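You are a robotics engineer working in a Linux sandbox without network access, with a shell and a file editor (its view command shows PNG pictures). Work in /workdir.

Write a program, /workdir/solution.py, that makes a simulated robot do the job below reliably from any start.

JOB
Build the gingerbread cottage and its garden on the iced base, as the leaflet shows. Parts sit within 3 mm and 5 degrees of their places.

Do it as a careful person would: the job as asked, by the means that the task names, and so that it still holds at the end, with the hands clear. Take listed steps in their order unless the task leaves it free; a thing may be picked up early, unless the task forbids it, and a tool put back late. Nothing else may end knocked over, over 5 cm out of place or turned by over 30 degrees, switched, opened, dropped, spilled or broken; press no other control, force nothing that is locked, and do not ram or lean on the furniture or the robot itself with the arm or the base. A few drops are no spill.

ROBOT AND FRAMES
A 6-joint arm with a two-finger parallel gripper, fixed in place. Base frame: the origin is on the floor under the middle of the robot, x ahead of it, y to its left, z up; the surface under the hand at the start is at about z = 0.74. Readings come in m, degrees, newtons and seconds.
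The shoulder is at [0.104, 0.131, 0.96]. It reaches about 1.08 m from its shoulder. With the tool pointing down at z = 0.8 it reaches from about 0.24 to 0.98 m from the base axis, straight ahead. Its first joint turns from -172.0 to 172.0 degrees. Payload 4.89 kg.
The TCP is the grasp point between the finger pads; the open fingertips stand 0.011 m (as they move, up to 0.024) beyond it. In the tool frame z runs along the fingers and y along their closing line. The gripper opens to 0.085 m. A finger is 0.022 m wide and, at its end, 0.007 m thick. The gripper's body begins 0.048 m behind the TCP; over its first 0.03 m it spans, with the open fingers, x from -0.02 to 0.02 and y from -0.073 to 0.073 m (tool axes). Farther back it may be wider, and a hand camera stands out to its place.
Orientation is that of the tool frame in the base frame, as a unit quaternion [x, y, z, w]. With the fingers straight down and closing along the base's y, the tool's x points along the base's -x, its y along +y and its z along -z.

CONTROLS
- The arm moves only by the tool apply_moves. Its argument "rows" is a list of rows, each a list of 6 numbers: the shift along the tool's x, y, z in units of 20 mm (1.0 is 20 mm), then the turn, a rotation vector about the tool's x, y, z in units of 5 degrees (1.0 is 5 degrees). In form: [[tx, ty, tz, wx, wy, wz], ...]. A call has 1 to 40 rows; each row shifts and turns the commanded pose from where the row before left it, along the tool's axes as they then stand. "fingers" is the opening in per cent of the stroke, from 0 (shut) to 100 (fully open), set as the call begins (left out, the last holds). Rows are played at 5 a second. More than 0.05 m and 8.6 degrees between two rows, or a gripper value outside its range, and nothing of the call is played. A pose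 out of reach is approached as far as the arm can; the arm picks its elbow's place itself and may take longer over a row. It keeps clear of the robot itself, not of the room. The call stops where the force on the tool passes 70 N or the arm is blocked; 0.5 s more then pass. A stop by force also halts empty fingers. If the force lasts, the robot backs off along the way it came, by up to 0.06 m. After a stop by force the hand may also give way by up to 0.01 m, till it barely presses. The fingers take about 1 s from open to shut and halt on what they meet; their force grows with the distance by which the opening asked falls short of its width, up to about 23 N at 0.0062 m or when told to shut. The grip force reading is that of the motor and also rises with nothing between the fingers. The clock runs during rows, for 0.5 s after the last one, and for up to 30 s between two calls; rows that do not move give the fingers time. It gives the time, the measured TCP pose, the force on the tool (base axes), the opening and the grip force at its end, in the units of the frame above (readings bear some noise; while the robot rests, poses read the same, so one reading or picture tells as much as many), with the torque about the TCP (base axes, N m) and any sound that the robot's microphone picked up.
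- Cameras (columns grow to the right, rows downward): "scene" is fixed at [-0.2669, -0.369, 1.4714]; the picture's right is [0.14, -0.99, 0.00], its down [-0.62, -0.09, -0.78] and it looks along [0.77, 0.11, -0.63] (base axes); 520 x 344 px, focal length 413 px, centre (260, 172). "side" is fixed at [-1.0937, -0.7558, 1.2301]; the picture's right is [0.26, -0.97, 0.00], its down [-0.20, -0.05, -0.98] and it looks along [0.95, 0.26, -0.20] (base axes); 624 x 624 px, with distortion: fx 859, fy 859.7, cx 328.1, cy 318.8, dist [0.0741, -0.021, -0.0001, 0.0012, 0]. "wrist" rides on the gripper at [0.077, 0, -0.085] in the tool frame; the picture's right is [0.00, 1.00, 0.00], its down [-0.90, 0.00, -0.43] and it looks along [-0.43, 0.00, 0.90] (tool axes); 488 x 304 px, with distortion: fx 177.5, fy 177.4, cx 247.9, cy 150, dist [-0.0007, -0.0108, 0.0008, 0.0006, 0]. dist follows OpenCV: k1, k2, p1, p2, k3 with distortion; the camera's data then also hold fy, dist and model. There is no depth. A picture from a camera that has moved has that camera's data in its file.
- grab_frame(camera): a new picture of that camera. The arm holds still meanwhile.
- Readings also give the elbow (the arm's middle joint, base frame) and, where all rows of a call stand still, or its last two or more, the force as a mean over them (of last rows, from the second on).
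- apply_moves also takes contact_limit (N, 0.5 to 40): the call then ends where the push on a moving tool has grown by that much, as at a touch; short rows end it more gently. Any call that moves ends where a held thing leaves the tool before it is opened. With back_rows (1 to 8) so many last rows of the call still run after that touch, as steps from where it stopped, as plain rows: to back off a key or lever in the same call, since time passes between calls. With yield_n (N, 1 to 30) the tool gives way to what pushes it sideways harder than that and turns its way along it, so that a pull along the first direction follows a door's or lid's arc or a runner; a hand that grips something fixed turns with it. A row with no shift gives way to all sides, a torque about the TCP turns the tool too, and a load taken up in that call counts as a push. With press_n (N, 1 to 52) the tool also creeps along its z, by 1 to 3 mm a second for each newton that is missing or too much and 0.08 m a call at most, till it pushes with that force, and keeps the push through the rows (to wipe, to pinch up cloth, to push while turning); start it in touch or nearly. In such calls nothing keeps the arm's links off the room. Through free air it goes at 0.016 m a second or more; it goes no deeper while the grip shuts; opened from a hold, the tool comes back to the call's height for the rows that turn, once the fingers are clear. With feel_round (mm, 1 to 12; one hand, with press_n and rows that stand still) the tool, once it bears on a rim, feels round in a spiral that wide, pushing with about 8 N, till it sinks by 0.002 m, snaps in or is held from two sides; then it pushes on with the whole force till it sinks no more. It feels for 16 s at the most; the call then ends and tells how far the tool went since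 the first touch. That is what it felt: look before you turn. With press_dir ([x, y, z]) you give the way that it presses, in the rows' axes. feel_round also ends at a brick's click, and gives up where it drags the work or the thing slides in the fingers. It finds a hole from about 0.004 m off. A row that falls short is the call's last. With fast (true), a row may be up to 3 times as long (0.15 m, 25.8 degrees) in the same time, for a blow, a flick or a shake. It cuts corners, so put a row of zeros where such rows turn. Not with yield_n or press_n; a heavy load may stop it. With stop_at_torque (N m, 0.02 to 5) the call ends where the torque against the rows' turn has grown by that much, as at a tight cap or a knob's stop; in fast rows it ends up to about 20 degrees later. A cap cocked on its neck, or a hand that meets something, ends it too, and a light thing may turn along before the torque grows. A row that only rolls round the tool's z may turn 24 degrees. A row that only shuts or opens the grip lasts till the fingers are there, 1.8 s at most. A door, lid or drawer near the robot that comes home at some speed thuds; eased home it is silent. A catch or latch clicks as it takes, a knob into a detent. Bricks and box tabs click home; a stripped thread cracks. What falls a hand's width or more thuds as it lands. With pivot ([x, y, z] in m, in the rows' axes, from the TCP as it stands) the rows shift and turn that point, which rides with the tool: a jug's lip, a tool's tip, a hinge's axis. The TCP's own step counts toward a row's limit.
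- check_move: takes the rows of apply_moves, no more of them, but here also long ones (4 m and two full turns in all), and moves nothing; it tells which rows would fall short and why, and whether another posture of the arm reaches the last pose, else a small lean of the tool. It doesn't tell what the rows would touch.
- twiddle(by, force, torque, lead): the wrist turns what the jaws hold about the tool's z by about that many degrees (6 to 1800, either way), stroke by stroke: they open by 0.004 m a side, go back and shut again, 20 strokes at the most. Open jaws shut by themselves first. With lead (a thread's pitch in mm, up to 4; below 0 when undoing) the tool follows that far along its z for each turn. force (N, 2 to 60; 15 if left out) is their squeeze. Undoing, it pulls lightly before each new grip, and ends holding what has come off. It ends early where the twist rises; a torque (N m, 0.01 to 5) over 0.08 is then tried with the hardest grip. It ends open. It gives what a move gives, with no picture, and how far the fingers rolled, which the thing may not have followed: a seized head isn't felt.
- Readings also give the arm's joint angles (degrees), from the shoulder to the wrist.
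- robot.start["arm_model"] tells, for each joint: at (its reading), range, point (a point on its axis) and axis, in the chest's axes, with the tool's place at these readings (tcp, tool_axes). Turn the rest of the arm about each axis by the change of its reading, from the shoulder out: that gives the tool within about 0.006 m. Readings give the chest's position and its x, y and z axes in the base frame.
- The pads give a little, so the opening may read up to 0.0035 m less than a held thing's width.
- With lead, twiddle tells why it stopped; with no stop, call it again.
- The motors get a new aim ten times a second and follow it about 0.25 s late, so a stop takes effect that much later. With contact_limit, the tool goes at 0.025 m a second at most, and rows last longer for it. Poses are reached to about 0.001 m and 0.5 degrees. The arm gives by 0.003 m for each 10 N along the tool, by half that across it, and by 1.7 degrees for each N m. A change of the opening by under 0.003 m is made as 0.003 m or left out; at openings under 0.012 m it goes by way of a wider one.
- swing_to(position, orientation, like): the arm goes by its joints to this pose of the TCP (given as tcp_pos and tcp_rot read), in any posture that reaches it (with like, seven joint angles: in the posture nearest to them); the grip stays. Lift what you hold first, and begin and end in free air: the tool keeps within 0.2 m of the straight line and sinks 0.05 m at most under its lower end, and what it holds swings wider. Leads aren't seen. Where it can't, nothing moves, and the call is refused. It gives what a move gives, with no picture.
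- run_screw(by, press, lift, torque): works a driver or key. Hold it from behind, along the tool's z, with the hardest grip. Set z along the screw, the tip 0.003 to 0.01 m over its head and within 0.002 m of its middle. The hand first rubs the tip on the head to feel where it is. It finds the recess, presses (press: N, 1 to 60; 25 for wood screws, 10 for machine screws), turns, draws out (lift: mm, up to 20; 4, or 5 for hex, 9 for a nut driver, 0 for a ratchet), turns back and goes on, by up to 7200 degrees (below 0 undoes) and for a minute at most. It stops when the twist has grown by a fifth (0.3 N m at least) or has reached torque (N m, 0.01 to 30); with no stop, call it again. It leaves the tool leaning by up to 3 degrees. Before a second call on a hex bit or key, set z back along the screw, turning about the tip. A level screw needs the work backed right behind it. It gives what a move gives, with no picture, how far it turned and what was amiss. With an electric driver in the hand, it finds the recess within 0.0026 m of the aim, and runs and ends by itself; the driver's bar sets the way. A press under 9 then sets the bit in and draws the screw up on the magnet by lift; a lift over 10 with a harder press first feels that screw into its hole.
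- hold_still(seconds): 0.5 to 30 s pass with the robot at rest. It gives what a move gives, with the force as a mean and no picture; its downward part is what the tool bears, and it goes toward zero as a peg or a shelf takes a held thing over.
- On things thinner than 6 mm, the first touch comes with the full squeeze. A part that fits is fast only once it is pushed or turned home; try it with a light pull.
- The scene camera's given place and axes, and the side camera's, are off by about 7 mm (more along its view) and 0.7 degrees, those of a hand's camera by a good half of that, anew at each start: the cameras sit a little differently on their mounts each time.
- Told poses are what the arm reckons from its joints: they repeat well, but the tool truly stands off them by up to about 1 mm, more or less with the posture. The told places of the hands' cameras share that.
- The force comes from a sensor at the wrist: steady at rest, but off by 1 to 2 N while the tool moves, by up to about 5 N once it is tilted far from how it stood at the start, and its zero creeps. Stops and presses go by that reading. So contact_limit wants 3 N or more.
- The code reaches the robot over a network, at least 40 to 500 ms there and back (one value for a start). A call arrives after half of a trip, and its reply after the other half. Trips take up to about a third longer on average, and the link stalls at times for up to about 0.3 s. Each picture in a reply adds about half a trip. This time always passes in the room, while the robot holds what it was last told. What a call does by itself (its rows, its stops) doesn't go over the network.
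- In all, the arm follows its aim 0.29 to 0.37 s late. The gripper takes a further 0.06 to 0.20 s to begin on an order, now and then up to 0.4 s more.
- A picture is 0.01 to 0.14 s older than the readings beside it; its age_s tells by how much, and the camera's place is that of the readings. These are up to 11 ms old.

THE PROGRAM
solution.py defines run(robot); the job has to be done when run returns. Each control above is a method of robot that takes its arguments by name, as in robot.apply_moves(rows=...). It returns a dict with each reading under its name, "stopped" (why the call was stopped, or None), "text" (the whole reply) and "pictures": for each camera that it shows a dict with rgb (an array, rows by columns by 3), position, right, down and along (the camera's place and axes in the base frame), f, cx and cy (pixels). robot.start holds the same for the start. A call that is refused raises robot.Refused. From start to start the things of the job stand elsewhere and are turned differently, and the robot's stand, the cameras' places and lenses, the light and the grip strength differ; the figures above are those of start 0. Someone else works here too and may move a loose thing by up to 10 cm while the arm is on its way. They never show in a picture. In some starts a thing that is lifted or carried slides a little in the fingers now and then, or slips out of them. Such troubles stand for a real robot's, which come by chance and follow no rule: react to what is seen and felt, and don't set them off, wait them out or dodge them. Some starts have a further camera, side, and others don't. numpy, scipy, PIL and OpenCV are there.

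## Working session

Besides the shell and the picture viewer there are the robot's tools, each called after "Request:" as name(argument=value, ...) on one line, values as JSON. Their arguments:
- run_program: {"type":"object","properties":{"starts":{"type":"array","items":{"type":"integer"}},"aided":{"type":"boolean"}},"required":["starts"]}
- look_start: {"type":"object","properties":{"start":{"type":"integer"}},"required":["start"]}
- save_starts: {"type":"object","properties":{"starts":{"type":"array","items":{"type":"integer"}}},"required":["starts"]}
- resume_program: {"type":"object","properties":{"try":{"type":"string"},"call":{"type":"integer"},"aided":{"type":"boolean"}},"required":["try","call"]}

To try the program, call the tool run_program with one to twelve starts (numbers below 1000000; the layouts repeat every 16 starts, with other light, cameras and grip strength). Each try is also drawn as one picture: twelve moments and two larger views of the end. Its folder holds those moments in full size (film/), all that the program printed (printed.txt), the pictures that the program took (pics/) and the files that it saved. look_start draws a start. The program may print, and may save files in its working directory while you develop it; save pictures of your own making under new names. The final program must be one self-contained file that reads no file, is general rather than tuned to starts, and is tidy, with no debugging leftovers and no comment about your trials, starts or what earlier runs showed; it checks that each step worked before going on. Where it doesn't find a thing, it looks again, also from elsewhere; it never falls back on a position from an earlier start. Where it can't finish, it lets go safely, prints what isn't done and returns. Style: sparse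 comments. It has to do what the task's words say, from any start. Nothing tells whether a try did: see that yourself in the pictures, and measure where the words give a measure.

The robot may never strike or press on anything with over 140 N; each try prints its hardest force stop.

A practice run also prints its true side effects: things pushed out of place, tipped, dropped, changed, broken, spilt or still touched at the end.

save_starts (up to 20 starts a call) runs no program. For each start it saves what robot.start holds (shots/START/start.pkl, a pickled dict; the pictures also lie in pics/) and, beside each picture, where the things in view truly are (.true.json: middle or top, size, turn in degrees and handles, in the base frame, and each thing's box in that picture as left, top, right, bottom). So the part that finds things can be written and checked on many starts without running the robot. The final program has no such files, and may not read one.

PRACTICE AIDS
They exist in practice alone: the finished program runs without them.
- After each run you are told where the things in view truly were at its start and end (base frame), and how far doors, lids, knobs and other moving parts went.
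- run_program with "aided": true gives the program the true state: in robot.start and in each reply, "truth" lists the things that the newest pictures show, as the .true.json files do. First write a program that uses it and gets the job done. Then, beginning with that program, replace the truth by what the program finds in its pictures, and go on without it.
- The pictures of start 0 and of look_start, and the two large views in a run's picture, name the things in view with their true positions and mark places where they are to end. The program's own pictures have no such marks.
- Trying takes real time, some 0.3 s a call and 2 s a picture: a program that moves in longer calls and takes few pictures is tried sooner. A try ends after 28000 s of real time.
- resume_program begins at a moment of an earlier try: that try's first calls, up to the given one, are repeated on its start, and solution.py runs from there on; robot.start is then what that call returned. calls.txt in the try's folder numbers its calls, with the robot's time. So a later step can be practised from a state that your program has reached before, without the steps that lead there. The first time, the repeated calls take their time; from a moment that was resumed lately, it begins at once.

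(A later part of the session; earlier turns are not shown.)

```bash
cd /workdir; cat src/50_parts.py
```

```text
# ---------------------------------------------------------------- the parts

class Part:
    """place is in the board frame. pose is where the part was last seen; if None, hint is where to look first."""
    middle = np.zeros(3)
    lies_loose = True
    fragile = False

    def __init__(self, bench, name, shape, place, hint):
        self.bench, self.arm = bench, bench.arm
        self.name, self.shape, self.rims, self.place = name, shape, rim_points(shape), place
        self.pose, self.hint = None, carry(bench.board, hint)
        self.views = []
        self.done = False
        self.patience = 40
        self.leeway = 2.1 if self.lies_loose else 3

    def fit(self, views, pose, doubt, **options):
        return refine(views, self.shape, pose, doubt, self.bench.screens(self), **options)

    def askew(self, turned):
        return min(gap(turned, way)[1] for way in (np.eye(4), HALF_TURN))

    def in_place(self, slack=1):
        place = self.bench.board @ self.place
        return (np.linalg.norm(carry(self.pose, self.middle) - carry(place, self.middle)) < slack * self.leeway
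                and self.askew(inv(place) @ self.pose) < slack * self.leeway * 5 / 3)

    def forget(self):
        if self.pose is not None:
            self.pose, self.hint = None, carry(self.pose, self.middle)

    def may_be_at(self, point):
        x, y, z = carry(inv(self.bench.board), point)
        others = self.bench.known(self)
        return abs(x) < 600 and abs(y) < 260 and -25 < z < 190 and distances(point[None], others)[0] > 3

    def hunt(self):
        """Looks for the part from afar and measures it from close by."""
        self.forget()
        checked = []
        for views in self.bench.overviews(self.hint):
            points = [point for point in self.sightings(views)
                      if self.may_be_at(point) and all(np.linalg.norm(point - old) > 12 for old in checked)]
            for point in sorted(points, key=lambda point: np.linalg.norm(point - self.hint))[:2]:
                checked.append(point)
                self.pose = self.measure(point)
                if self.pose is not None:
                    return
        self.patience -= 12
        raise Trouble('it was not found')

    def advance(self):
        """Takes the next step with this part. It is done once it is seen in its place."""
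        if self.bench.load is not self:
            if self.pose is None or not self.confirm():
                self.hunt()
            self.done = self.in_place()
            self.leeway = 3 if self.done else min(self.leeway + 0.2, 3)
        if not self.done:
            self.patience -= 1
            self.work()

    def work(self):
        if self.bench.load is not self:
            self.fetch()
        self.put()

    def fetch(self):
        grip = self.bench.reach(self, self.grips())
        if grip is None:
            self.forget()
            self.patience -= 6
            raise Trouble('the hand has no room to take it')
        pose, share = self.last_look(self.bench.look())
        if share < 0.42:
            self.forget()
            raise Trouble('it is no longer there')
        self.pose = pose
        self.bench.grasp(self, grip)
        self.lift()

    def lift(self):
        self.arm.move(raised(self.arm.aim, 30), step=8)

    def put_aside(self):
        """Lays the held part on a free spot as it lay before."""
        attitude = frame(turn=turn_of(inv(self.bench.board) @ self.pose))
        self.bench.set_down(self.bench.bring_to_rest([attitude]))


# An ear's inner end (x, z), its direction from z, its width, the opening to come with and the slack to leave with.
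EARS = {WALL: [((52.5, 48), 0, 13.8, 18, 1.6), ((0, 33), 90, 66, 80, 12)],
        GABLE: [((60.8, 59.8), 45, 9.9, 24, 14), ((54.5, 18), 180, 13.8, 18, 1.6)],
        NOTCHED_TREE: [((0, 33), 0, 54, 66, 12), ((0, 11), 180, 36, 48, 12)],
        POINTED_TREE: [((0, 33), 0, 54, 66, 12), ((0, 55), 0, 40, 52, 12)]}


class Biscuit(Part):
    """A wall, gable or tree. It waits in a rack, is taken at a height and goes entry mm down into slots or notches.

    stop is a flat spot of icing beside its place. A biscuit that has fallen is first stood up on a free spot.
    """
    SEATED = (3, 0.7, 0.5, 4, 0.2, 0.5)
    LOOSE = (3, 3, 3, 4, 3, 3)
    lies_loose = False

    def __init__(self, bench, name, shape, rack, place, height, entry, stop):
        super().__init__(bench, name, shape, place, rack[:3, 3])
        self.rack, self.entry, self.stop = rack, entry, stop
        self.middle, self.pose = shape.middle, bench.board @ rack
        self.fragile = shape in (NOTCHED_TREE, POINTED_TREE)
        self.colour = is_green if self.fragile else is_brown
        self.top_grips = [Clasp(hand_down((0, 0, height), heading), shape.high[2] + 36 - height) for heading in (0, 180)]

    def doubt(self):
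        local = inv(self.bench.board @ self.rack) @ self.pose
        return self.SEATED if abs(local[1:3, 3]).max() < 1.5 and local[2, 2] > 0.98 else self.LOOSE

    def confirm(self):
        bench = self.bench
        lengthwise = (inv(bench.board) @ self.pose)[:3, 0]
        heading = 150 if abs(lengthwise[0]) > 0.7 else 125
        guess, self.views = self.pose, []
        for turn in (0, -100):
            self.views.append(bench.look_at(carry(guess, self.middle), heading + turn, 60, 135 + self.middle[2]))
            pose = search(self.views, self.shape, around(guess, x=(5, 1), rx=(7, 0.7)), bench.screens(self))
            pose, share = self.fit(self.views, pose, self.doubt())
            if share > 0.45:
                self.pose = pose
                if turn or self.doubt() == self.SEATED or self.in_place():
                    return True
        return False

    def patches(self, views):
        return [patch(view, self.colour, self.bench.known(self)) for view in views]

    def sightings(self, views):
        return crossings(views, [middles(mask) for mask in self.patches(views)], 12)

    def measure(self, point):
        self.views = [self.bench.look_at(point, heading, 56, 220, 12) for heading in (20, 90, 160)]
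        patches = self.patches(self.views)
        closer = [p for p in crossings(self.views, [middles(mask) for mask in patches], 20) if np.linalg.norm(p - point) < 50]
        upturn = frame(self.middle, (0, 180, 0)) @ frame(-self.middle)
        for point in sorted(closer, key=lambda p: np.linalg.norm(p - point))[:1] + [point]:
            fits = [self.fit(self.views, pose @ way, self.LOOSE, reaches=(4, 3, 2, 1.5, 1.5))
                    for pose in best_covers(self.views, patches, self.shape, point) for way in (np.eye(4), upturn)]
            pose, share = max(fits, key=lambda fit: fit[1])
            if share > 0.55:
                return pose
        return None

    def grips(self):
        """The top first; then those with which it can be stood up, and last those with which it can only be moved."""
        others = face_grips(self.shape)
        for ((x, z), turn, *sizes), side, face in itertools.product(EARS[self.shape], (1, -1), (1, -1)):
            ear = from_axes((side * x, 0, z), frame(turn=(0, side * turn, 0))[:3, 2], (0, face, 0))
            others += [Pinch(ear, lean, *sizes) for lean in (0, 20, 35, 45, 55, 65)]
        facing = self.bench.board @ hand_down((0, 0, 0), 170)

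        def effort(grip):
            now, upright = tilt(self.pose @ grip.pose), tilt(grip.pose)
            return (max(now, upright) if upright < 63 else 100 + now) + 0.03 * gap(self.pose @ grip.pose, facing)[1]

        return [grip for grips in (self.top_grips, others) for grip in sorted(grips, key=effort)
                if tilt(self.pose @ grip.pose) < 72]

    def last_look(self, view):
        return self.fit(self.views + [view], self.pose, self.doubt())

    def lift(self):
        bench, grip = self.bench, self.bench.grip
        if grip in self.top_grips:
            self.centre_in_hand()
            return self.arm.move(self.arm.aim @ frame((0, 0, -18)), step=6)
        self.arm.guard = {'contact_limit': 15}
        if tilt(grip.pose) < 63:
            self.rear_up()
        for _ in range(4):
            super().lift()
            self.find_in_hand()
            if distances(carry(self.arm.tool @ bench.held, self.rims), bench.things()).min() > 18:
                break

    def centre_in_hand(self):
        bench = self.bench
        bench.held = inv(bench.grip.pose) @ frame((bench.grip.pose @ bench.held)[:3, 3] * (1, 0, 1))

    def rear_up(self):
        """Turns the biscuit up about its foot as far as there is room, for it sags in the fingers while it hangs flat."""
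        bench, things = self.bench, self.bench.things()
        foot = max(carry(self.pose, self.rims[self.rims[:, 2] < 0.5]), key=lambda point: point[2])
        turn = unit(np.cross(self.pose[:3, 2], UP)) * angle(self.pose[:3, 2], UP)
        for share, rise in itertools.product((1, 0.7, 0.4), (4, 40, 80)):
            path = [frame(foot + rise * done ** 2 * UP, turn * share * done) @ frame(-foot) @ self.arm.aim
                    for done in np.linspace(0, 1, 7)[1:]]
            legs = bench.legs(path)
            if (legs and at_ease(legs[-1][-1][1]) and bench.room(sum(legs[1:], []), bench.tool_balls(), things) > 0
                    and bench.room(sum(legs[1:], []), hand_balls(self.arm.opening), things) > 8):
                return self.arm.move(*path, step=8)

    def find_in_hand(self):
        """A biscuit that is held by its edges turns about the fingertips, and gives a little along their line."""
        bench, view = self.bench, self.bench.look()
        tips, line = view.tool @ frame((0, 0, 20)), np.r_[bench.held[1, :3], 0]
        forms = [frame(self.middle) @ (np.eye(4) - give * np.outer(line, line)) @ frame(-self.middle)
                 for give in (0.06, 0.03, 0)]
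        pose = view.tool @ bench.held @ forms[0]
        for spans in (dict(x=(6, 3), z=(6, 3), rx=(15, 3), ry=(30, 3), rz=(6, 3)),
                      dict(x=(3, 1), y=(2, 2), z=(3, 1), rx=(3, 1.5), ry=(3, 1.5), rz=(3, 1.5))):
            pose = search([view], self.shape, around(tips, **spans) @ inv(tips) @ pose, bench.screens(self))
        starts = [pose @ np.linalg.inv(forms[0]) @ form for form in forms]
        fits = [self.fit([view], start, (1, 1, 1, 4, 4, 4), reaches=(4, 3, 2, 1.5, 1.5), pivot=tips) for start in starts]
        (pose, share), form = max(zip(fits, forms), key=lambda pair: pair[0][1])
        if share > 0.5:
            bench.held = inv(view.tool) @ pose @ np.linalg.inv(form)

    def stand_up(self):
        pose = self.bench.bring_to_rest([np.eye(4), *lying(self.bench.grip, (1, -1))])
        self.find_in_hand()
        self.bench.set_down(pose)
        if pose[2, 2] < 0.9:
            self.forget()

    def touch_down(self, stop):
        """Sets the foot on flat icing, which levels the part and tells how deep it hangs in the fingers."""
        bench, arm = self.bench, self.arm
        arm.feel(raised(stop @ inv(bench.held), -1.5), 3 if self.fragile else 5)
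        sunk = (arm.tool @ bench.held - stop)[2, 3]
        bench.held = inv(arm.tool) @ raised(arm.tool @ bench.held, -sunk)
        self.centre_in_hand()

    def sight(self):
        """Measures the held part against plain icing and the base in one picture. Gives the board's pose."""
        bench, view = self.bench, self.bench.look()
        pose, share = refine([view], self.shape, view.tool @ bench.held, (0, 0.5, 0, 0.5, 0, 0.5))
        colours, seen = view.colours(carry(pose, view.visible_edges(self.shape, pose, ())[:, :3] * (1, 0, 1)))
        if share < 0.45 and self.colour(colours[seen]).mean() < 0.57:
            self.let_down()
            raise Trouble('it had turned in the fingers')
        bench.held = inv(view.tool) @ pose
        return bench.board_in(view)

    def let_down(self):
        """Lowers the part onto a free spot, however it hangs."""
        bench, arm = self.bench, self.arm
        bench.held = bench.held @ frame(-20 * UP)
        ground = bench.bring_to_rest([np.eye(4)])[2, 3]
        arm.feel(raised(arm.aim, ground + 40 - arm.aim[2, 3]), 3 if self.fragile else 6)
        bench.release()
        self.forget()

    def corner_first(self, seat):
        """Dips one corner into the slot, draws it to the slot's end and lets the rest follow."""
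        arm, half = self.arm, self.shape.outline[0, 0]
        slant = np.degrees(np.arcsin(3 / half))

        def corner_at(x, z, slant):
            return seat @ frame((half + x, 0, z), (0, slant, 0)) @ frame((-half, 0, 0)) @ inv(self.bench.held)

        arm.land(corner_at(-3.5, 13, slant))
        if arm.feel(corner_at(-3.5, 5.5, slant), 3):
            return False
        arm.move(corner_at(1.5, 5.5, slant), corner_at(1.5, 5, 0), corner_at(0, 4, 0), step=1.5)
        return arm.feel(corner_at(0, -2.5, 0), 3 if self.fragile else 5) < 5

    def straight_down(self, seat):
        arm, goal = self.arm, seat @ inv(self.bench.held)
        arm.land(raised(goal, self.entry + 10))
        return arm.feel(raised(goal, -2.5), 3 if self.fragile else 5) < 8

    def put(self):
        bench, arm = self.bench, self.arm
        if bench.grip not in self.top_grips:
            return self.stand_up()
        facing = bench.board @ hand_down((0, 0, 0), 135)
        places = sorted((self.place, self.place @ HALF_TURN), key=lambda p: gap(bench.board @ p @ inv(bench.held), facing)[1])
        stops = [bench.board @ frame((*self.stop, ICING) - self.place[:3, 3]) @ place for place in places]
        hovers = [raised(stop @ inv(bench.held), CARRY_HEIGHT) for stop in stops]
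        side = np.copysign(165, (inv(bench.board) @ arm.aim)[0, 3])
        along = min((bench.board @ frame((side, self.stop[1], ICING + CARRY_HEIGHT)) @ way @ inv(bench.held)
                     for way in (np.eye(4), HALF_TURN)), key=lambda via: gap(via, arm.aim)[1])
        choice = bench.travel(hovers, via=along if gap(arm.aim, hovers[0])[0] > 150 else None)
        place, stop = places[choice], stops[choice]
        clear = raised(place, self.entry + 16)[2, 3] - ICING
        for miss in (0, 0.8, -0.8, 1.6, -1.6):
            self.touch_down(stop)
            arm.move(raised(stop, clear) @ inv(bench.held), step=12)
            board = self.sight()
            if self.entry == 10:
                seated = self.corner_first(board @ place @ frame((0, miss, 0)))
            else:
                seated = self.straight_down(board @ place @ frame((miss, 0, 0)))
            if seated:
                return bench.release()
            back = raised(stop, clear) @ inv(bench.held)
            arm.move(raised(arm.aim, back[2, 3] - arm.aim[2, 3]), back, step=8)
        self.patience -= 4
        raise Trouble('it did not go into its place')


def face_grips(shape):
    """Grips on a biscuit's faces, from all round its rim."""
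    grips = []
    for turn, heading in itertools.product(range(0, 360, 30), (0, 180)):
        ray = frame(shape.middle, (0, turn, 0))
        steps = np.arange(90.0)
< truncated lines 311-385 >
...e
        return super().confirm()

    def grips(self):
        facing = self.bench.board @ hand_down((0, 0, 0), 90)
        poses = sorted((hand_down((0, 0, 32), heading) for heading in range(0, 360, 45)),
                       key=lambda pose: gap(self.pose @ pose, facing)[1] + 400 * abs(pose[1, 0]))
        return [Grip(pose, 18, 40, 40) for pose in poses]

    def last_look(self, view):
        pose, share = self.fit([view], self.pose, (2, 2, 0.5, 0.5, 0.5, 2))
        seen = view.project(carry(pose, GUMDROP))
        return pose, share * any(np.linalg.norm(pixel - seen) < 7 for pixel in self.knobs(view))

    def lift(self):
        self.bench.held[1, 3] = 0
        self.arm.move(self.arm.aim @ frame((0, 0, -40)), step=8)

    def put(self):
        """Lays it on the gables too high up and slides it down to their stubs."""
        bench, arm = self.bench, self.arm
        bench.haul((100, 5) if self.place[0, 2] > 0 else (-175, -40))
        ways = sorted((np.eye(4), HALF_TURN), key=lambda way: -(self.place @ way @ inv(bench.held))[2, 0])
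        way = ways[bench.travel([bench.board @ self.place @ frame((-12, 0, 30)) @ way @ inv(bench.held) for way in ways])]
        place = bench.board_in(bench.look()) @ self.place

        def tool_at(x, z):
            return place @ frame((x, 0, z)) @ way @ inv(bench.held)

        arm.move(tool_at(-12, 18))
        height = arm.feel(tool_at(-12, -5), 3.5) - 5
        if height < -4:
            raise Trouble('it did not come to lie on the gables')
        arm.move(tool_at(-10, height + 1.5))
        arm.feel(tool_at(0, height + 1.5), 3)
        bench.release()


class Stick(Part):
    DOUBT = (3, 3, 1, 1, 0, 2)

    def __init__(self, bench, name, shape, place, cradle):
        super().__init__(bench, name, shape, place, cradle)
        self.pose = bench.board @ frame(cradle)

    def askew(self, turned):
        return min(angle(turned[:3, 1], way) for way in ((0, 1, 0), (0, -1, 0)))

    def confirm(self):
        bench = self.bench
        self.views = [bench.look_at(self.pose[:3, 3], 45, 64.5, 170)]
        pose = search(self.views, STICK, around(self.pose, x=(5, 1), y=(20, 1)), bench.screens(self))
        pose, share = self.fit(self.views, pose, self.DOUBT)
        if share < 0.4 or striped(self.views, pose[None])[0] < 0.3:
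            return False
        self.pose = pose
        return True

    def sightings(self, views):
        x = carry(inv(self.bench.board), views[0].at_height(views[0].centre, self.bench.board[2, 3]))[0]
        points = RANDOM.uniform((x - 300, -200, -5), (x + 300, 210, 50), (30000, 3))
        points[::5, 2] += 90
        pose, score = stripiest(views, carry(self.bench.board, points))
        return [pose[:3, 3]] if score > 0.25 else []

    def measure(self, point):
        for headings in ((30, 120), (60, 150), (0, 90)):
            self.views = [self.bench.look_at(point, heading, 60, 190, 10) for heading in headings]
            pose, score = stripiest(self.views, point + RANDOM.normal(0, 15, (10000, 3)))
            if score > 0.55:
                pose = search(self.views, STICK, around(pose, y=(8, 1)), self.bench.screens(self))
                return self.fit(self.views, pose, (1, 1, 1, 1, 0, 1), reaches=(1.5, 1.5))[0]
            point = pose[:3, 3]
            if score < 0.2 or not self.may_be_at(point):
                break
        return None

    def grips(self):
        facing = self.bench.board @ hand_down((0, 0, 0), 90)
        rated = [(abs(shift) + abs(lean), frame((0, shift, 0), (0, lean, 0)) @ hand_down((0, 0, fingertip(12) - 4), heading))
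                 for shift in span(45, 15) for lean in span(30, 15) for heading in (90, -90)]
        rated.sort(key=lambda pair: pair[0] + 0.01 * gap(self.pose @ pair[1], facing)[1])
        return [Grip(pose, 12, opening, 32) for opening in (32, 18) for _, pose in rated]

    def last_look(self, view):
        return self.fit(self.views + [view], self.pose, self.DOUBT)

    def put(self):
        bench, arm = self.bench, self.arm
        bench.held = from_axes(bench.held[:3, 3], np.cross(UP, bench.held[:3, 1]), -UP)
        bench.haul((100, 5))
        facing = bench.board @ hand_down((0, 0, 0), 90)
        places = sorted((self.place, self.place @ HALF_TURN), key=lambda p: gap(bench.board @ p @ inv(bench.held), facing)[1])
        place = places[bench.travel([bench.board @ raised(place, 22) @ inv(bench.held) for place in places])]
        view = bench.look()
        pose = search([view], STICK, around(view.tool @ bench.held, y=(45, 1)))
        bench.held = inv(view.tool) @ refine([view], STICK, pose, (0.5, 1, 2, 1, 0, 0.5))[0]
        goal = bench.board_in(view) @ place @ inv(bench.held)
        arm.move(raised(goal, 12))
        if arm.feel(raised(goal, -2), 3) > 9:
            raise Trouble('it did not come to lie on the ridge')
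        bench.release()


class Lollipop(Knobbed):
    """It is planted with the hand aslant. If it can't be taken that way, it is first laid on a free spot."""
    colour, radius, knob = staticmethod(is_orange), 15, np.zeros(3)
    middle = 0.39 * TIP
    STOP = (20, 14, ICING - SLOT_FLOOR)
    HELD = frame((-2, 0, 15), (0, -140, 0))

    def askew(self, turned):
        return angle(turned[:3, 2], UP)

    def in_hole(self):
        return np.linalg.norm(carry(self.pose, TIP) - carry(self.bench.board @ self.place, TIP)) < 6

    def resting(self, ball):
        """The poses about this ball in which the stick lies on something."""
        poses = np.array([ball @ yawed((0, 0, 0), yaw) @ frame(turn=(0, 90 - dip, 0))
                          for yaw in range(0, 360, 2) for dip in np.arange(-42, 43, 1.5)])
        sticks = poses[:, None, :3, 3] + np.arange(-64, -20, 6)[:, None] * poses[:, None, :3, 2]
        room = distances(sticks, self.bench.things(self)).min(1)
        return poses[np.argsort(abs(room - 2.4))[:600]]

    def pose_from(self, knob):
        views, screens = self.views, self.bench.screens(self)
        ball = search(views, BALL, around(frame(knob), x=(5, 1), y=(5, 1), z=(8, 1)), screens)
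        ball, share = refine(views, BALL, ball, (3, 3, 3, 0, 0, 0), screens)
        if share < 0.5:
            return None
        tip = carry(self.bench.board @ self.place, TIP)
        planted = angle(ball[:3, 3] - tip, UP) < 25 and np.linalg.norm(ball[:3, 3] - tip) < 75
        pose = from_axes(ball[:3, 3], self.bench.board[:3, 0], ball[:3, 3] - tip) if planted else whitest(views, self.resting(ball))
        pose, share = self.fit(views, pose, (1, 1, 1, 3, 3, 0))
        return pose if share > 0.58 else None

    def confirm(self):
        bench = self.bench
        if self.in_hole():
            views = [bench.look_at(carry(self.pose, TIP / 2), heading, 50, 170) for heading in (150, 230)]
            poses = around(bench.board @ self.place @ frame(TIP), rx=(18, 1), ry=(18, 1)) @ frame(-TIP)
            self.pose, share = self.fit(views, search(views, LOLLIPOP, poses, bench.screens(self)), (2, 2, 1, 3, 3, 0))
            if share > 0.5 and self.in_hole():
                return True
        return super().confirm()

    @staticmethod
    def plantable(held):
        stick = -held[:3, 2]
        return 24 < angle(stick, UP) < 60 and angle(stick * (1, 1, 0), (1, 0, 0)) < 35

    def grips(self):
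        """Ways to take the ball from above, the handiest first."""
        if self.in_hole():
            return [Grip(inv(self.place) @ place @ inv(self.HELD), 28.5, 44, 40) for place in self.stances(self.HELD)]
        ball, stick = self.pose[:3, 3], -self.pose[:3, 2]
        rated = []
        for lean, toward, heading in itertools.product((0, 12, 24, 36, 48), range(0, 360, 30), range(0, 360, 15)):
            tool = yawed(ball, toward) @ frame(turn=(0, lean, 0)) @ hand_down((0, 0, 0), heading - toward)
            local = stick @ tool[:3, :3]
            if (lean or not toward) and abs(local[1]) < 0.6 and local[2] > -0.2:
                pose = inv(self.pose) @ tool @ frame((2, 0, -fingertip(30)))
                effort = abs(angle(local, UP) - 42) if self.plantable(inv(pose)) else 200 + lean
                rated.append((effort + 100 * abs(local[1]), pose))
        rated.sort(key=lambda pair: pair[0])
        return [Grip(pose @ frame(depth * UP), 28.5, opening, 40)
                for depth, opening in ((8, 44), (4.5, 37), (2, 37)) for _, pose in rated]

    def last_look(self, view):
        return refine([view], BALL, self.pose, (1, 1, 0.3, 0, 0, 0), self.bench.screens(self))

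    def lift(self):
        self.bench.held[1, 3] = 0
        if not self.in_hole():
            super().lift()

    def sight(self, stop):
        """Sets the tip on flat icing, where one picture tells its place. Gives the board's pose."""
        bench, arm = self.bench, self.arm
        if arm.feel(raised(stop @ inv(bench.held), -8), 3) == 0:
            self.put_aside()
            raise Trouble('its tip did not touch the icing')
        view = bench.look()
        board = bench.board_in(view)
        tip = carry(inv(board) @ view.tool @ bench.held, TIP)
        nib = search([view], NIB, around(board @ frame((*tip[:2], ICING)), x=(14, 0.4), y=(8, 0.4)))
        ball = carry(view.tool, bench.held[:3, 3]) + (ICING - tip[2]) * UP
        pose = from_axes(nib[:3, 3], (view.tool @ bench.held)[:3, 0], ball - nib[:3, 3]) @ frame(-TIP)
        bench.held = inv(view.tool) @ pose
        return board

    def stances(self, held):
        """Its place in each turn that leaves the hand room; those with the hand beyond the base's far corner first."""
        bench = self.bench
        places = sorted((self.place @ yawed((0, 0, 0), yaw) for yaw in range(0, 360, 15)),
                        key=lambda place: (place @ inv(held))[:2, 2] @ (1, 0.9))
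        things, balls = bench.things(self), hand_balls(44)
        return [place for place in places if clearance(placed(bench.board @ place @ inv(held), balls), things) > 10]

    def put(self):
        bench, arm = self.bench, self.arm
        if not self.plantable(bench.held) or bench.grip.opening < 44:
            return self.put_aside()
        bench.haul((185, 20), (BACK_WAY, FRONT_WAY))
        places = self.stances(bench.held)
        stops = [bench.board @ frame(self.STOP) @ place for place in places]
        choice = bench.travel([raised(stop, 20) @ inv(bench.held) for stop in stops])
        board = self.sight(stops[choice])
        for miss in ((0, 0), (3, 0), (-3, 0), (0, 3), (0, -3)):
            goal = board @ frame((*miss, 0)) @ places[choice] @ inv(bench.held)
            arm.move(raised(arm.aim, 8), step=6)
            arm.land(raised(goal, 16))
            if arm.feel(raised(goal, -4), 3) < 7:
                return self.lodge(board, places[choice])
        self.put_aside()
        raise Trouble('it did not go into its hole')

    def lodge(self, board, place):
        """The square hole has play: the stick stays upright only where it leans very slightly into a corner."""
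        bench, arm = self.bench, self.arm
        corner = np.where((place @ inv(bench.held))[:3, 2] < 0, 1, -1) * (1, 1, 0)
        slant = frame(turn=LEAD * np.cross(corner, UP))
        goal = board @ frame(place[:3, 3] + SHIFT * corner) @ slant @ frame(-place[:3, 3]) @ place @ inv(bench.held)
        goal = raised(goal, (arm.aim @ bench.held - goal @ bench.held)[2, 3])
        arm.move(goal, step=0.7)
        bench.release()

    def straighten(self):
        bench, arm = self.bench, self.arm
        self.fetch()
        board = bench.board_in(bench.look())
        arm.move(board @ self.place @ inv(bench.held), step=2)
        self.lodge(board, self.place)

    def work(self):
        if self.bench.load is not self and self.in_hole():
            self.straighten()
        else:
            super().work()


LEAD, SHIFT = 1.5, 1.6


# ---------------------------------------------------------------- the job

def kit(bench):
    """The parts in the leaflet's order."""
    def wall(name, rack, x):
        return Biscuit(bench, name, WALL, rack, yawed((x, HOUSE[1], SLOT_FLOOR), 90), 66, 10, (x - 17, HOUSE[1]))

    def gable(name, rack, y, stop):
        return Biscuit(bench, name, GABLE, rack, frame((HOUSE[0], y, ICING)), 102, 56, (HOUSE[0], stop))

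    def roof(name, yaw, hint):
        return Roof(bench, name, ROOF, yawed((*HOUSE, ICING + 118), yaw) @ frame(turn=(0, 45, 0)) @ frame((39.8, 0, 0)), hint)

    return [wall('right wall', RACKS[1], HOUSE[0] + 42), wall('left wall', RACKS[0], HOUSE[0] - 42),
            gable('window gable', RACKS[3], HOUSE[1] + 40, 82), gable('door gable', RACKS[2], HOUSE[1] - 40, -74),
            roof('left roof', 180, (240, -90, 0)), roof('right roof', 0, (240, 10, 0)),
            Stick(bench, 'candy stick', STICK, frame((*HOUSE, ICING + 124.5)), (355, -40, 20)),
            Biscuit(bench, 'notched tree', NOTCHED_TREE, frame((225, 105, 0)), frame((*TREE, SLOT_FLOOR)),
                    72, 10, (88, -5)),
            Biscuit(bench, 'pointed tree', POINTED_TREE, frame((325, 105, 0)), yawed((*TREE, SLOT_FLOOR), 90),
                    107.5, 82, (100, 18)),
            Lollipop(bench, 'lollipop', LOLLIPOP, frame((*HOLE, SLOT_FLOOR + 66)), (-200, 0, 0))]


def take_stock(bench):
    """Finds the parts that lie about, so that the hand keeps clear of them."""
    for part in bench.parts:
        if part.pose is None:
            try:
                part.hunt()
            except Trouble as trouble:
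                print(f'{part.name}: {trouble}')
                bench.back_off()


def build(bench):
    """Works on the first part that isn't done. What only lies in its place is seen to again after any trouble."""
    while not all(part.done for part in bench.parts):
        part = bench.load or next(part for part in bench.parts if not part.done)
        if part.patience < 0:
            raise Trouble(f'the {part.name} could not be put in its place')
        try:
            part.advance()
        except Trouble as trouble:
            print(f'{part.name}: {trouble}')
            part.patience -= 1
            if isinstance(trouble, Slipped):
                bench.lose_load()
            bench.back_off()
            for other in bench.parts:
                other.done &= not other.lies_loose


def run(robot):
    bench = Bench(robot)
    try:
        bench.survey()
        bench.parts = kit(bench)
        take_stock(bench)
        build(bench)
        robot.hold_still(seconds=8)
        for part in bench.parts:
            part.done = not part.lies_loose
        build(bench)
        print('The cottage and its garden are built.')
    except (Trouble, robot.Refused) as trouble:
        print(f'Stopped: {trouble}. Not done:', ', '.join(p.name for p in bench.parts if not p.done) or 'all parts')
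    try:
        if bench.load:
            bench.load.put_aside()
        bench.arm.move(raised(bench.arm.aim, 60))
    except (Trouble, robot.Refused) as trouble:
        print(f'The hand could not be taken away: {trouble}.')
```

```bash
cd /workdir; sed -n 305,390p src/50_parts.py; diff tmp/src_041/50_parts.py src/50_parts.py
```

```text
def face_grips(shape):
    """Grips on a biscuit's faces, from all round its rim."""
    grips = []
    for turn, heading in itertools.product(range(0, 360, 30), (0, 180)):
        ray = frame(shape.middle, (0, turn, 0))
        steps = np.arange(90.0)
        rim = steps[shape.distance(carry(ray, steps[:, None] * UP)) == 0].max(initial=0)
        grips.append(Clasp(ray @ hand_down((0, 0, rim + 4), heading), 36))
    return grips


def lying(grip, faces):
    """Attitudes of a biscuit with one of these faces up: flat, or lifted on the side of the hand."""
    flats = [frame(turn=(90 * face, 0, 0)) for face in faces]
    return [frame(turn=lift * unit(np.cross(UP, (flat @ grip.pose)[:3, 2]))) @ flat for lift in (0, 25, 40) for flat in flats]


class Knobbed(Part):
    """A part that is found by a round knob of one colour."""

    def knobs(self, view):
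        return blobs(view, self.colour, self.bench.board[2, 3] + 15, self.radius)

    def sightings(self, views):
        return crossings(views, [self.knobs(view) for view in views], 4)

    def measure(self, point):
        views = []
        for heading in (45, 135, 90, 200):
            view = self.bench.look_at(point, heading, 60, 185, 12)
            for pair in ([other, view] for other in views):
                near = [p for p in self.sightings(pair) if self.may_be_at(p) and np.linalg.norm(p - point) < 150]
                if near:
                    self.views = pair
                    pose = self.pose_from(min(near, key=lambda p: np.linalg.norm(p - point)))
                    if pose is not None:
                        return pose
            views.append(view)
        return None

    def confirm(self):
        pose = self.measure(carry(self.pose, self.knob))
        self.pose = self.pose if pose is None else pose
        return pose is not None


class Roof(Knobbed):
    colour, radius, knob = staticmethod(is_red), 10, GUMDROP

    def fit(self, views, pose, doubt, **options):
        return super().fit([view.unpiped() for view in views], pose, doubt, **options)

    def fit_flat(self, pose, shift, turn):
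        """Fits a pose near this one, in the same plane."""
        poses = around(pose, x=(shift, 1), y=(shift, 1), rz=(turn, 1.5))
        pose = search([view.unpiped() for view in self.views], ROOF, poses, self.bench.screens(self))
        return self.fit(self.views, pose, (2, 2, 0.2, 0.2, 0.2, 3), reaches=(2, 1.5, 1.5))

    def pose_from(self, knob):
        bench, views = self.bench, [view.unpiped() for view in self.views]
        poses = np.vstack([around(yawed(knob, yaw), rx=(60, 4), ry=(60, 4)) for yaw in range(0, 180, 4)])
        pose = search(views, ROOF, poses @ frame(-GUMDROP))
        pose = search(views, ROOF, around(pose, x=(4, 2), y=(4, 2), z=(4, 2), rz=(3, 1.5)), bench.screens(self))
        for floor in (bench.board, bench.board @ self.place):
            local = inv(floor) @ pose
            if abs(local[2, 3]) < 8 and angle(local[:3, 2], UP) < 12:
                flat, share = self.fit_flat(floor @ from_axes(local[:3, 3] * (1, 1, 0), local[:3, 0], UP), 4, 3)
                if share > 0.68:
                    return flat
        pose, share = self.fit(self.views, pose, (3,) * 6, reaches=(1.5, 1.5, 1.5))
        return pose if share > 0.5 else None

    def confirm(self):
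        place, self.views = self.bench.board @ self.place, []
        for turn in (50, 100) if self.in_place(5) else ():
            self.views.append(self.bench.look_at(place[:3, 3], 90 + np.copysign(turn, self.place[0, 2]), 60, 200))
            pose, share = self.fit_flat(place, 7, 6)
            if share > 0.5:
                self.pose = pose
                if self.in_place():
                    return True
        return super().confirm()

    def grips(self):
        facing = self.bench.board @ hand_down((0, 0, 0), 90)
        poses = sorted((hand_down((0, 0, 32), heading) for heading in range(0, 360, 45)),
493a494
>     HELD = frame((-2, 0, 15), (0, -140, 0))
517c518
<         pose = from_axes(ball[:3, 3], (1, 0, 0), ball[:3, 3] - tip) if planted else whitest(views, self.resting(ball))
---
>         pose = from_axes(ball[:3, 3], self.bench.board[:3, 0], ball[:3, 3] - tip) if planted else whitest(views, self.resting(ball))
537a539,540
>         if self.in_hole():
>             return [Grip(inv(self.place) @ place @ inv(self.HELD), 28.5, 44, 40) for place in self.stances(self.HELD)]
556c559,560
<         super().lift()
---
>         if not self.in_hole():
>             super().lift()
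572a577,584
>     def stances(self, held):
>         """Its place in each turn that leaves the hand room; those with the hand beyond the base's far corner first."""
>         bench = self.bench
>         places = sorted((self.place @ yawed((0, 0, 0), yaw) for yaw in range(0, 360, 15)),
>                         key=lambda place: (place @ inv(held))[:2, 2] @ (1, 0.9))
>         things, balls = bench.things(self), hand_balls(44)
>         return [place for place in places if clearance(placed(bench.board @ place @ inv(held), balls), things) > 10]
> 
578,581c590
<         places = sorted((self.place @ yawed((0, 0, 0), yaw) for yaw in range(0, 360, 15)),
<                         key=lambda place: (place @ inv(bench.held))[0, 2])
<         things, balls = bench.things(), hand_balls(44)
<         places = [p for p in places if clearance(placed(bench.board @ p @ inv(bench.held), balls), things) > 6]
---
>         places = self.stances(bench.held)
590c599
<                 return bench.release()
---
>                 return self.lodge(board, places[choice])
594,595c603,604
<     def straighten(self):
<         """The square hole has play. Eased over from one corner into the far one, the stick stays there upright."""
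---
>     def lodge(self, board, place):
>         """The square hole has play: the stick stays upright only where it leans very slightly into a corner."""
597,604c606,611
<         lean = (inv(bench.board @ self.place) @ self.pose)[:3, 3] * (1, 1, 0)
<         corner = np.sign(lean)
<         goal = -0.6 * corner if abs(lean[:2]).min() > 7.5 else 9.5 * corner
<         way = unit(goal - lean)
< 
<         def behind(board, ball, back, turn):
<             point = ball - (23 + back) * way + (fingertip(16) - 8) * UP
<             return board @ self.place @ hand_down(point, np.degrees(np.arctan2(way[1], way[0])) + turn)
---
>         corner = np.where((place @ inv(bench.held))[:3, 2] < 0, 1, -1) * (1, 1, 0)
>         slant = frame(turn=LEAD * np.cross(corner, UP))
>         goal = board @ frame(place[:3, 3] + SHIFT * corner) @ slant @ frame(-place[:3, 3]) @ place @ inv(bench.held)
>         goal = raised(goal, (arm.aim @ bench.held - goal @ bench.held)[2, 3])
>         arm.move(goal, step=0.7)
>         bench.release()
606,607c613,615
<         arm.fingers(16)
<         turn = 180 * bench.travel([raised(behind(bench.board, lean, 6, turn), 30) for turn in (0, 180)])
---
>     def straighten(self):
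>         bench, arm = self.bench, self.arm
>         self.fetch()
609,613c617,618
<         if arm.feel(behind(board, lean, 6, turn), 3):
<             raise Trouble('the fingers met something')
<         arm.move(behind(board, goal, 0, turn), step=1.2)
<         arm.move(behind(board, goal, 8, turn), step=1.2)
<         arm.move(raised(arm.aim, 35))
---
>         arm.move(board @ self.place @ inv(bench.held), step=2)
>         self.lodge(board, self.place)
619a625,627
> 
> 
> LEAD, SHIFT = 1.5, 1.6
```

```bash
cd /workdir; cat src/40_bench.py
```

```text
# ---------------------------------------------------------------- the robot at the board

CAMERA = frame((77, 0, -85), (0, -25.5, 0))
DOWN = frame(turn=(0, 180, 0))
HALF_TURN = yawed((0, 0, 0), 180)
RACKS = [frame((-300, y, 0)) for y in (-100, -30, 40, 110)]
GROUND = [(box(1000, 1000, -60, -BOARD_THICKNESS), frame()), (box(420, 150, -BOARD_THICKNESS, 0), frame())]
LEAFLET = Prism([(215, -10), (350, 270), (500, 270), (500, -10)], 600), yawed((0, 0, 0), 90)
FITTINGS = [(box(128, 98, 0, ICING - 2), frame()), (box(13, 13, 0, 20), frame((-210, -100, 0))),
            *[(box(70, 12, 0, 12), rack) for rack in RACKS],
            *[(box(44, 12, 0, 12), frame((x, 105, 0))) for x in (225, 325)],
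            *[(box(14, 6, 0, 18), frame((355, y, 0))) for y in (-78, -2)]]
FRONT_WAY = (-160, -120), (110, -120)
BACK_WAY = (-160, 125), (110, 125)
SPARE_ICING = np.array([85, 0, ICING])
CARRY_HEIGHT = 22
CARRY_STEP = 14
GENTLE_BITES = 5 * (0,) + 4 * (0.3,) + 4 * (0.6,) + (1, 1.5)


def hand_down(point, heading):
    """The tool pointing down, with its camera looking toward the heading."""
    return yawed(point, heading) @ DOWN


def tilt(tool):
    return angle(tool[:3, 2], -UP)


def viewpoint(target, heading, elevation, distance, dip):
    """With dip, the target shows by so much above the picture's middle, away from the fingers."""
    return yawed(target, heading) @ frame(turn=(0, 90 + elevation, 0)) @ frame((0, 0, -distance), (0, dip, 0)) @ inv(CAMERA)


def placed(pose, balls):
    return np.column_stack([carry(pose, balls[:, :3]), balls[:, 3]])


def distances(points, things):
    return np.min([shape.distance(carry(inv(pose), points)) for shape, pose in things], axis=0)


def clearance(balls, things):
    return (distances(balls[:, :3], things) - balls[:, 3]).min()


def rim_points(shape):
    return np.vstack([shape.edges(1e4 * np.array(eye))[::2, :3] for eye in ((0, 1, 0), (1, 0.5, -1))])


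class Grip:
    """The tool's pose in a part's frame, the part's width there, and how open and from how far back the hand comes.

    The fingers shut by each of the bites in turn past the width, till their force is firm.
    """
    slack, bites, firm, drop = 15, (3,), 0, 0

    def __init__(self, pose, width, opening, back):
        self.pose, self.width, self.opening = pose, width, opening
        self.lead = -back * UP

    def enter(self, arm, tool):
        return arm.feel(tool, 5, 5) < 2

    def way_out(self, tool):
        return self.lead * 1.2


class Clasp(Grip):
    """Takes a biscuit by its faces."""
    bites, firm = (3, 3.5, 3.5), 9

    def __init__(self, pose, back):
        super().__init__(pose, 7, 24, back)


class Pinch(Grip):
    """Takes a lying biscuit by the edges of an ear, with the hand leaning toward the ear's end.

    The ear's frame has x toward that end and z out of the biscuit's face. The biscuit springs back
    when it is let go, so that is done just clear of the ground.
    """
    bites, firm, drop = (2, 2, 2.5, 3), 10.5, 4

    def __init__(self, ear, lean, width, opening, slack):
        sine, cosine = np.sin(np.radians(lean)), np.cos(np.radians(lean))
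        corner = ear @ frame((min(22 * cosine, 6.2 * cosine / max(sine, 0.1)), 0, 0.5), (0, lean, 0))
        super().__init__(corner @ hand_down((-11, 0, fingertip(opening)), 0), width, opening, 0)
        self.along, _, self.out = (inv(self.pose) @ ear)[:3, :3].T
        self.lead, self.slack = 30 * self.out, slack
        self.rise = 1.3 + (fingertip(width) - fingertip(opening)) * cosine

    def enter(self, arm, tool):
        for aside in (0, 1.2, -1.2):
            goal = tool @ frame((0, aside, 0))
            if aside:
                arm.move(goal @ frame(self.lead), goal @ frame(0.5 * self.lead), step=8)
            if arm.feel(goal @ frame(-5.5 * self.out), 3) < 5.5:
                arm.move(arm.aim @ frame(self.rise * self.out))
                return True
        return False

    def way_out(self, tool):
        return 40 * max(self.along, self.out, key=lambda way: tool[2, :3] @ way)


class Bench:
    """Knows the board's pose and the parts; load is the part in the hand and held its pose in the tool frame."""

    def __init__(self, robot):
        self.arm = Arm(robot)
        self.first_pictures = robot.start['pictures']
        self.mount, self.tint = np.eye(4), 1.0
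        self.board = self.load = self.held = self.grip = None
        self.parts, self.tried = [], []

    def on_board(self, things):
        return [(shape, self.board @ pose) for shape, pose in things]

    def known(self, *but):
        return [(part.shape, part.pose) for part in self.parts
                if part.pose is not None and part is not self.load and part not in but]

    def things(self, *but):
        return self.on_board([*GROUND, LEAFLET, *FITTINGS]) + self.known(*but)

    def screens(self, *but):
        """All that may hide an edge in a picture."""
        load = [(self.load.shape, self.arm.tool @ self.held)] if self.load and self.load not in but else []
        return self.on_board(FITTINGS) + self.known(*but) + load

    def spread(self, opening):
        """Sets the empty fingers, higher up if they have no room for that."""
        arm = self.arm
        if abs(arm.opening - opening) > 2:
            if opening > arm.opening and clearance(placed(arm.aim, hand_balls(opening)), self.things()) < 4:
                arm.move(raised(arm.aim, 50))
            arm.fingers(opening)

    def look(self):
        return View(self.arm.picture('wrist'), self.mount, self.arm.tool, self.arm.opening, self.tint)

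    def look_at(self, point, heading, elevation=64.5, distance=200, dip=0):
        """A picture of the point from the nearest viewpoint that is free; the heading is in the board frame."""
        target = carry(inv(self.board), point)
        changes = itertools.product((0, 25, -25, 50, -50, 90, -90), (0, 10, -10, 20), (0, 40, -40, 80))
        for turn, lower, farther in sorted(changes, key=lambda k: abs(k[0]) / 2 + abs(k[1]) + abs(k[2]) / 4):
            plan = self.plan(self.board @ viewpoint(target, heading + turn, elevation - lower, distance + farther, dip), 8)
            if plan:
                self.arm.move(*plan)
                return self.look()
        raise Trouble('no viewpoint is free')

    def overviews(self, first):
        """Pairs of wide pictures: of this place first, then of the whole board from two sides."""
        self.spread(80)
        first = carry(inv(self.board), first) * (1, 1, 0)
        targets = sorted([(-330, 0, 0), (-160, 0, 0), (0, -110, 0), (0, 120, 0), (150, 0, 0), (340, 0, 0)],
                         key=lambda target: np.linalg.norm(target - first))
        for target, heading in [(first, 90), (first, 0), *itertools.product(targets, [90]), *itertools.product(targets, [150])]:
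            beside = carry(self.board @ yawed(target, heading), [(0, 60, 0), (0, -60, 0)])
            with contextlib.suppress(Trouble):
                yield [self.look_at(point, heading, 68, 290, 10) for point in beside]

    def find_base(self):
        arm = self.arm
        height = TABLE + BOARD_THICKNESS
        views = [View(picture, tool=arm.tool if name == 'wrist' else None, opening=arm.opening)
                 for name, picture in self.first_pictures.items()]
        guesses = sorted((spot_base(view, height, arm.tool[:2, 3], 750, 6) for view in views), key=lambda g: -g[0])
        spots = [pose[:2, 3] for score, pose in guesses if score > 0.4]
        spots += [600 * np.array([np.cos(a), np.sin(a)]) for a in np.radians([-30, 0, -60, 30])]
        for spot in spots:
            goal = hand_down((*(spot - 40 * unit(spot)), height + 280), np.degrees(np.arctan2(spot[1], spot[0])))
            if arm.route(arm.tool, arm.joints, goal) is None:
                continue
            arm.move(goal)
            view = self.look()
            score, board = spot_base(view, height, spot, 330, 3)
            if score > 0.45:
                board, share = refine([view], BASE_TOP, board, (10, 10, 20, 0, 0, 5), reaches=(4, 3, 2, 1.5))
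                if share > 0.6:
                    return board
        raise Trouble('the iced base was not found')

    def survey(self):
        """Finds the base, calibrates the hand's camera on it and takes the grey of the board."""
        self.board = self.find_base()
        views, boards = [], []
        for heading, elevation in ((90, 85), (90, 52), (0, 75), (-30, 58), (180, 60), (170, 82)):
            view = self.look_at(carry(self.board, ICING * UP), heading, elevation, 185)
            board = search([view], BASE_TOP, around(self.board, x=(10, 1), y=(10, 1), z=(8, 4)))
            board, share = refine([view], BASE_TOP, board, (5, 5, 8, 2, 2, 2), reaches=(4, 3, 2, 1.5))
            if share > 0.5:
                views.append(view)
                boards.append(board)
        if len(views) < 4:
            raise Trouble('the iced base was not seen well enough')
        self.mount, self.board, miss = calibrate(views, boards, self.board)
        if miss > 0.5:
            raise Trouble('the views of the base do not agree')
        bare = carry(self.board, [(x, y, 0) for x in span(160, 20) for y in (-130, 130)])
        grey = np.median(np.vstack([colours[seen] for colours, seen in (view.colours(bare) for view in views)]), 0)
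        self.tint = np.array([1, 1, 0.92]) * grey[1] / grey

    def board_in(self, view):
        """The board's pose as this picture shows it, which cancels the arm's own error here."""
        board, share = refine([view], BASE_TOP, self.board, (1, 1, 0.5, 0, 0, 0.2), self.screens())
        return board if share > 0.5 else self.board

    def tool_balls(self):
        balls = hand_balls(self.arm.opening)
        if self.load:
            rims = carry(self.held, self.load.rims)
            balls = np.vstack([balls, np.column_stack([rims, np.zeros(len(rims))])])
        return balls

    def room(self, stations, balls, things):
        return clearance(np.vstack([np.vstack([placed(pose, balls), self.arm.link_balls(joints)])
                                    for pose, joints in stations]), things)

    def legs(self, corners):
        """The stations on each leg of a way through these poses, or None where the joints don't allow it."""
        pose, joints, legs = self.arm.tool, self.arm.joints, []
        for corner in corners:
            found = self.arm.route(pose, joints, corner)
            if found is None:
                return None
            legs.append(found[2])
            pose, joints = found[2][-1]
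        return legs

    def plan(self, goal, margin=2.0, via=None, then=None):
        """The lowest free way to the goal: up, across and down. The arm has to have room for a last move to then."""
        arm, things, balls = self.arm, self.things(), self.tool_balls()
        if clearance(placed(goal, balls), things) < margin:
            return None
        low, high = sorted((arm.aim[2, 3], goal[2, 3]))
        for height in (low, high, *np.arange(high + 20, self.board[2, 3] + 330, 20)):
            for marks in ([] if via is None else [[arm.aim, via, goal]]) + [[arm.aim, goal]]:
                corners = [raised(pose, max(height - pose[2, 3], 0)) for pose in marks] + [goal]
                legs = self.legs(corners + [goal if then is None else then])
                if (legs and all(at_ease(leg[-1][1]) for leg in legs[-2:])
                        and clearance(arm.link_balls(legs[-1][-1][1]), things) > 2
                        and self.room(sum(legs[1:-2], []), balls, things) > 12
                        and self.room(legs[-2], balls, things) >= margin):
                    return [c for c, last in zip(corners, [arm.aim] + corners) if max(gap(c, last)) > 0.01] or [goal]
        return None

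    def travel(self, goals, **options):
        """Goes to the first of these poses that has a free way, and gives its index."""
        for index, goal in enumerate(goals):
            plan = self.plan(goal, **options)
            if plan:
                self.arm.move(*plan, step=CARRY_STEP if self.load else TRAVEL_STEP)
                return index
        raise Trouble('no way is free')

    def haul(self, spot, sides=(FRONT_WAY, BACK_WAY)):
        """Carries the load low to a spot beside its place, round the cottage if need be; not if it is nearer as it is."""
        arm, pose = self.arm, inv(self.board) @ self.arm.aim @ self.held
        here, place = pose[:2, 3], self.load.place[:2, 3]
        if np.linalg.norm(here - place) < np.linalg.norm(spot - place) + 30:
            return
        things, balls = self.things(), self.tool_balls()
        rise = max(ICING + CARRY_HEIGHT - carry(pose, self.load.rims)[:, 2].min(), 0)
        hand = frame((*-here, rise)) @ pose @ inv(self.held)
        for side, yaw in itertools.product(sides, (0, 45, -45, 90, -90, 135, -135, 180)):
            ways = [np.array([here, *corners, spot]) for count in range(3) for corners in itertools.permutations(side, count)]
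            for way in sorted(ways, key=lambda way: np.linalg.norm(np.diff(way, axis=0), axis=1).sum()):
                corners = [self.board @ yawed((*point, 0), yaw * (k > 0)) @ hand for k, point in enumerate(way)]
                if min(clearance(placed(corner, balls), things) for corner in corners[1:]) > 10:
                    legs = self.legs(corners)
                    if legs and at_ease(legs[-1][-1][1]) and self.room(sum(legs[1:], []), balls, things) > 10:
                        return arm.move(*corners, step=CARRY_STEP)

    def reach(self, part, grips):
        """Brings the open hand to the first grip that has room, and gives it. Those that were tried before come last."""
        arm, things = self.arm, self.things(part)
        for grip in sorted(grips, key=lambda grip: sum(max(gap(part.pose @ grip.pose, old)) < 6 for old in self.tried)):
            tool, balls = part.pose @ grip.pose, hand_balls(grip.opening)
            if min(clearance(placed(tool @ frame(k * grip.lead), balls), things) for k in (0, 0.5)) > 1:
                self.spread(grip.opening)
                plan = self.plan(tool @ frame(grip.lead), then=tool)
                if plan:
                    self.tried.append(tool)
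                    arm.move(*plan)
                    return grip
        return None

    def grasp(self, part, grip):
        arm, tool = self.arm, part.pose @ grip.pose
        arm.move(tool @ frame(0.85 * grip.lead))
        if not grip.enter(arm, tool):
            raise Trouble('the fingers met something')
        run_up, bites, firm = (3.5, GENTLE_BITES, 1.7) if part.fragile else (7, grip.bites, grip.firm)
        for bite in bites:
            if firm:
                arm.fingers(min(grip.width + run_up, grip.opening))
            arm.fingers(grip.width - bite, rows=5)
            if arm.squeeze > firm:
                break
        if arm.squeeze < 0.8 or abs(arm.opening - grip.width) > 2.9:
            raise Trouble('the fingers did not close on it')
        self.load, self.held, self.grip, arm.holding = part, inv(arm.tool) @ part.pose, grip, True

    def unload(self):
        self.load.pose = self.arm.tool @ self.held
        self.load, self.held, self.arm.holding, self.arm.guard = None, None, False, {}

    def release(self):
        """Opens the fingers and draws them back."""
        arm, grip = self.arm, self.grip
        self.unload()
        arm.fingers(min(grip.width + grip.slack, 85))
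        arm.move(arm.aim @ frame(grip.way_out(arm.aim)), step=8)

    def free_spots(self):
        """Roomy spots on the board, the best first, and last one on the base."""
        spots = np.array([(x, y, 0.0) for x in range(-390, 391, 15) for y in range(-120, 121, 15)])
        points = carry(self.board, spots)
        room = np.min([distances(points + 8 * UP, self.things()[len(GROUND):]), 440 - abs(spots[:, 0]),
                       175 - abs(spots[:, 1]), np.full(len(spots), 75)], axis=0)
        chosen = []
        for spot in spots[np.argsort(0.08 * np.linalg.norm(points - self.arm.tool[:3, 3], axis=1) - room)[:400]]:
            if all(np.linalg.norm(spot - other) > 40 for other in chosen):
                chosen.append(spot)
        return chosen[:10] + [SPARE_ICING]

    def bring_to_rest(self, attitudes):
        """Takes the load over a free spot, in the first of these attitudes that suits the hand. Gives its pose down there."""
        things, balls, spots = self.things(), self.tool_balls(), self.free_spots()
        for attitude in attitudes:
            points = carry(attitude, self.load.rims)
            centred = frame(-np.r_[(points.min(0) + points.max(0))[:2] / 2, points[:, 2].min()]) @ attitude
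            for spot in spots if tilt(attitude @ inv(self.held)) < 68 else []:
                poses = [yawed(spot, yaw) @ centred for yaw in range(0, 360, 15)]
                for pose in sorted(poses, key=lambda pose: 2 * pose[1, 2] - (pose @ inv(self.held))[1, 2]):
                    goal = self.board @ pose @ inv(self.held)
                    if clearance(placed(raised(goal, 10), balls), things) > 8:
                        plan = self.plan(raised(goal, 25), then=goal)
                        if plan:
                            self.arm.move(*plan, step=CARRY_STEP)
                            return self.board @ pose
        raise Trouble('no spot is free to put it down')

    def set_down(self, pose):
        goal = pose @ inv(self.held)
        self.arm.move(raised(goal, 15), step=8)
        for _ in range(3):
            if self.arm.feel(raised(goal, -4), 3) < 8:
                break
        if self.grip.drop:
            self.arm.move(raised(self.arm.aim, self.grip.drop))
        self.release()

    def lose_load(self):
        part = self.load
        self.unload()
        part.forget()

    def back_off(self):
        """Gets the hand clear after a step that failed."""
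        arm = self.arm
        if not self.load and self.grip and arm.opening < self.grip.width + 1:
            arm.fingers(min(self.grip.width + self.grip.slack, 85))
        shifts = [25 * UP] if self.load else [-30 * arm.aim[:3, 2], 50 * UP]
        if not at_ease(arm.joints):
            shifts.append(40 * unit((self.board - arm.aim)[:3, 3] * (1, 1, 0)))
        for shift in shifts:
            goal = frame(shift) @ arm.aim
            if goal[2, 3] < self.board[2, 3] + 260 and arm.route(arm.tool, arm.joints, goal):
                arm.feel(goal, 10, 5)
```

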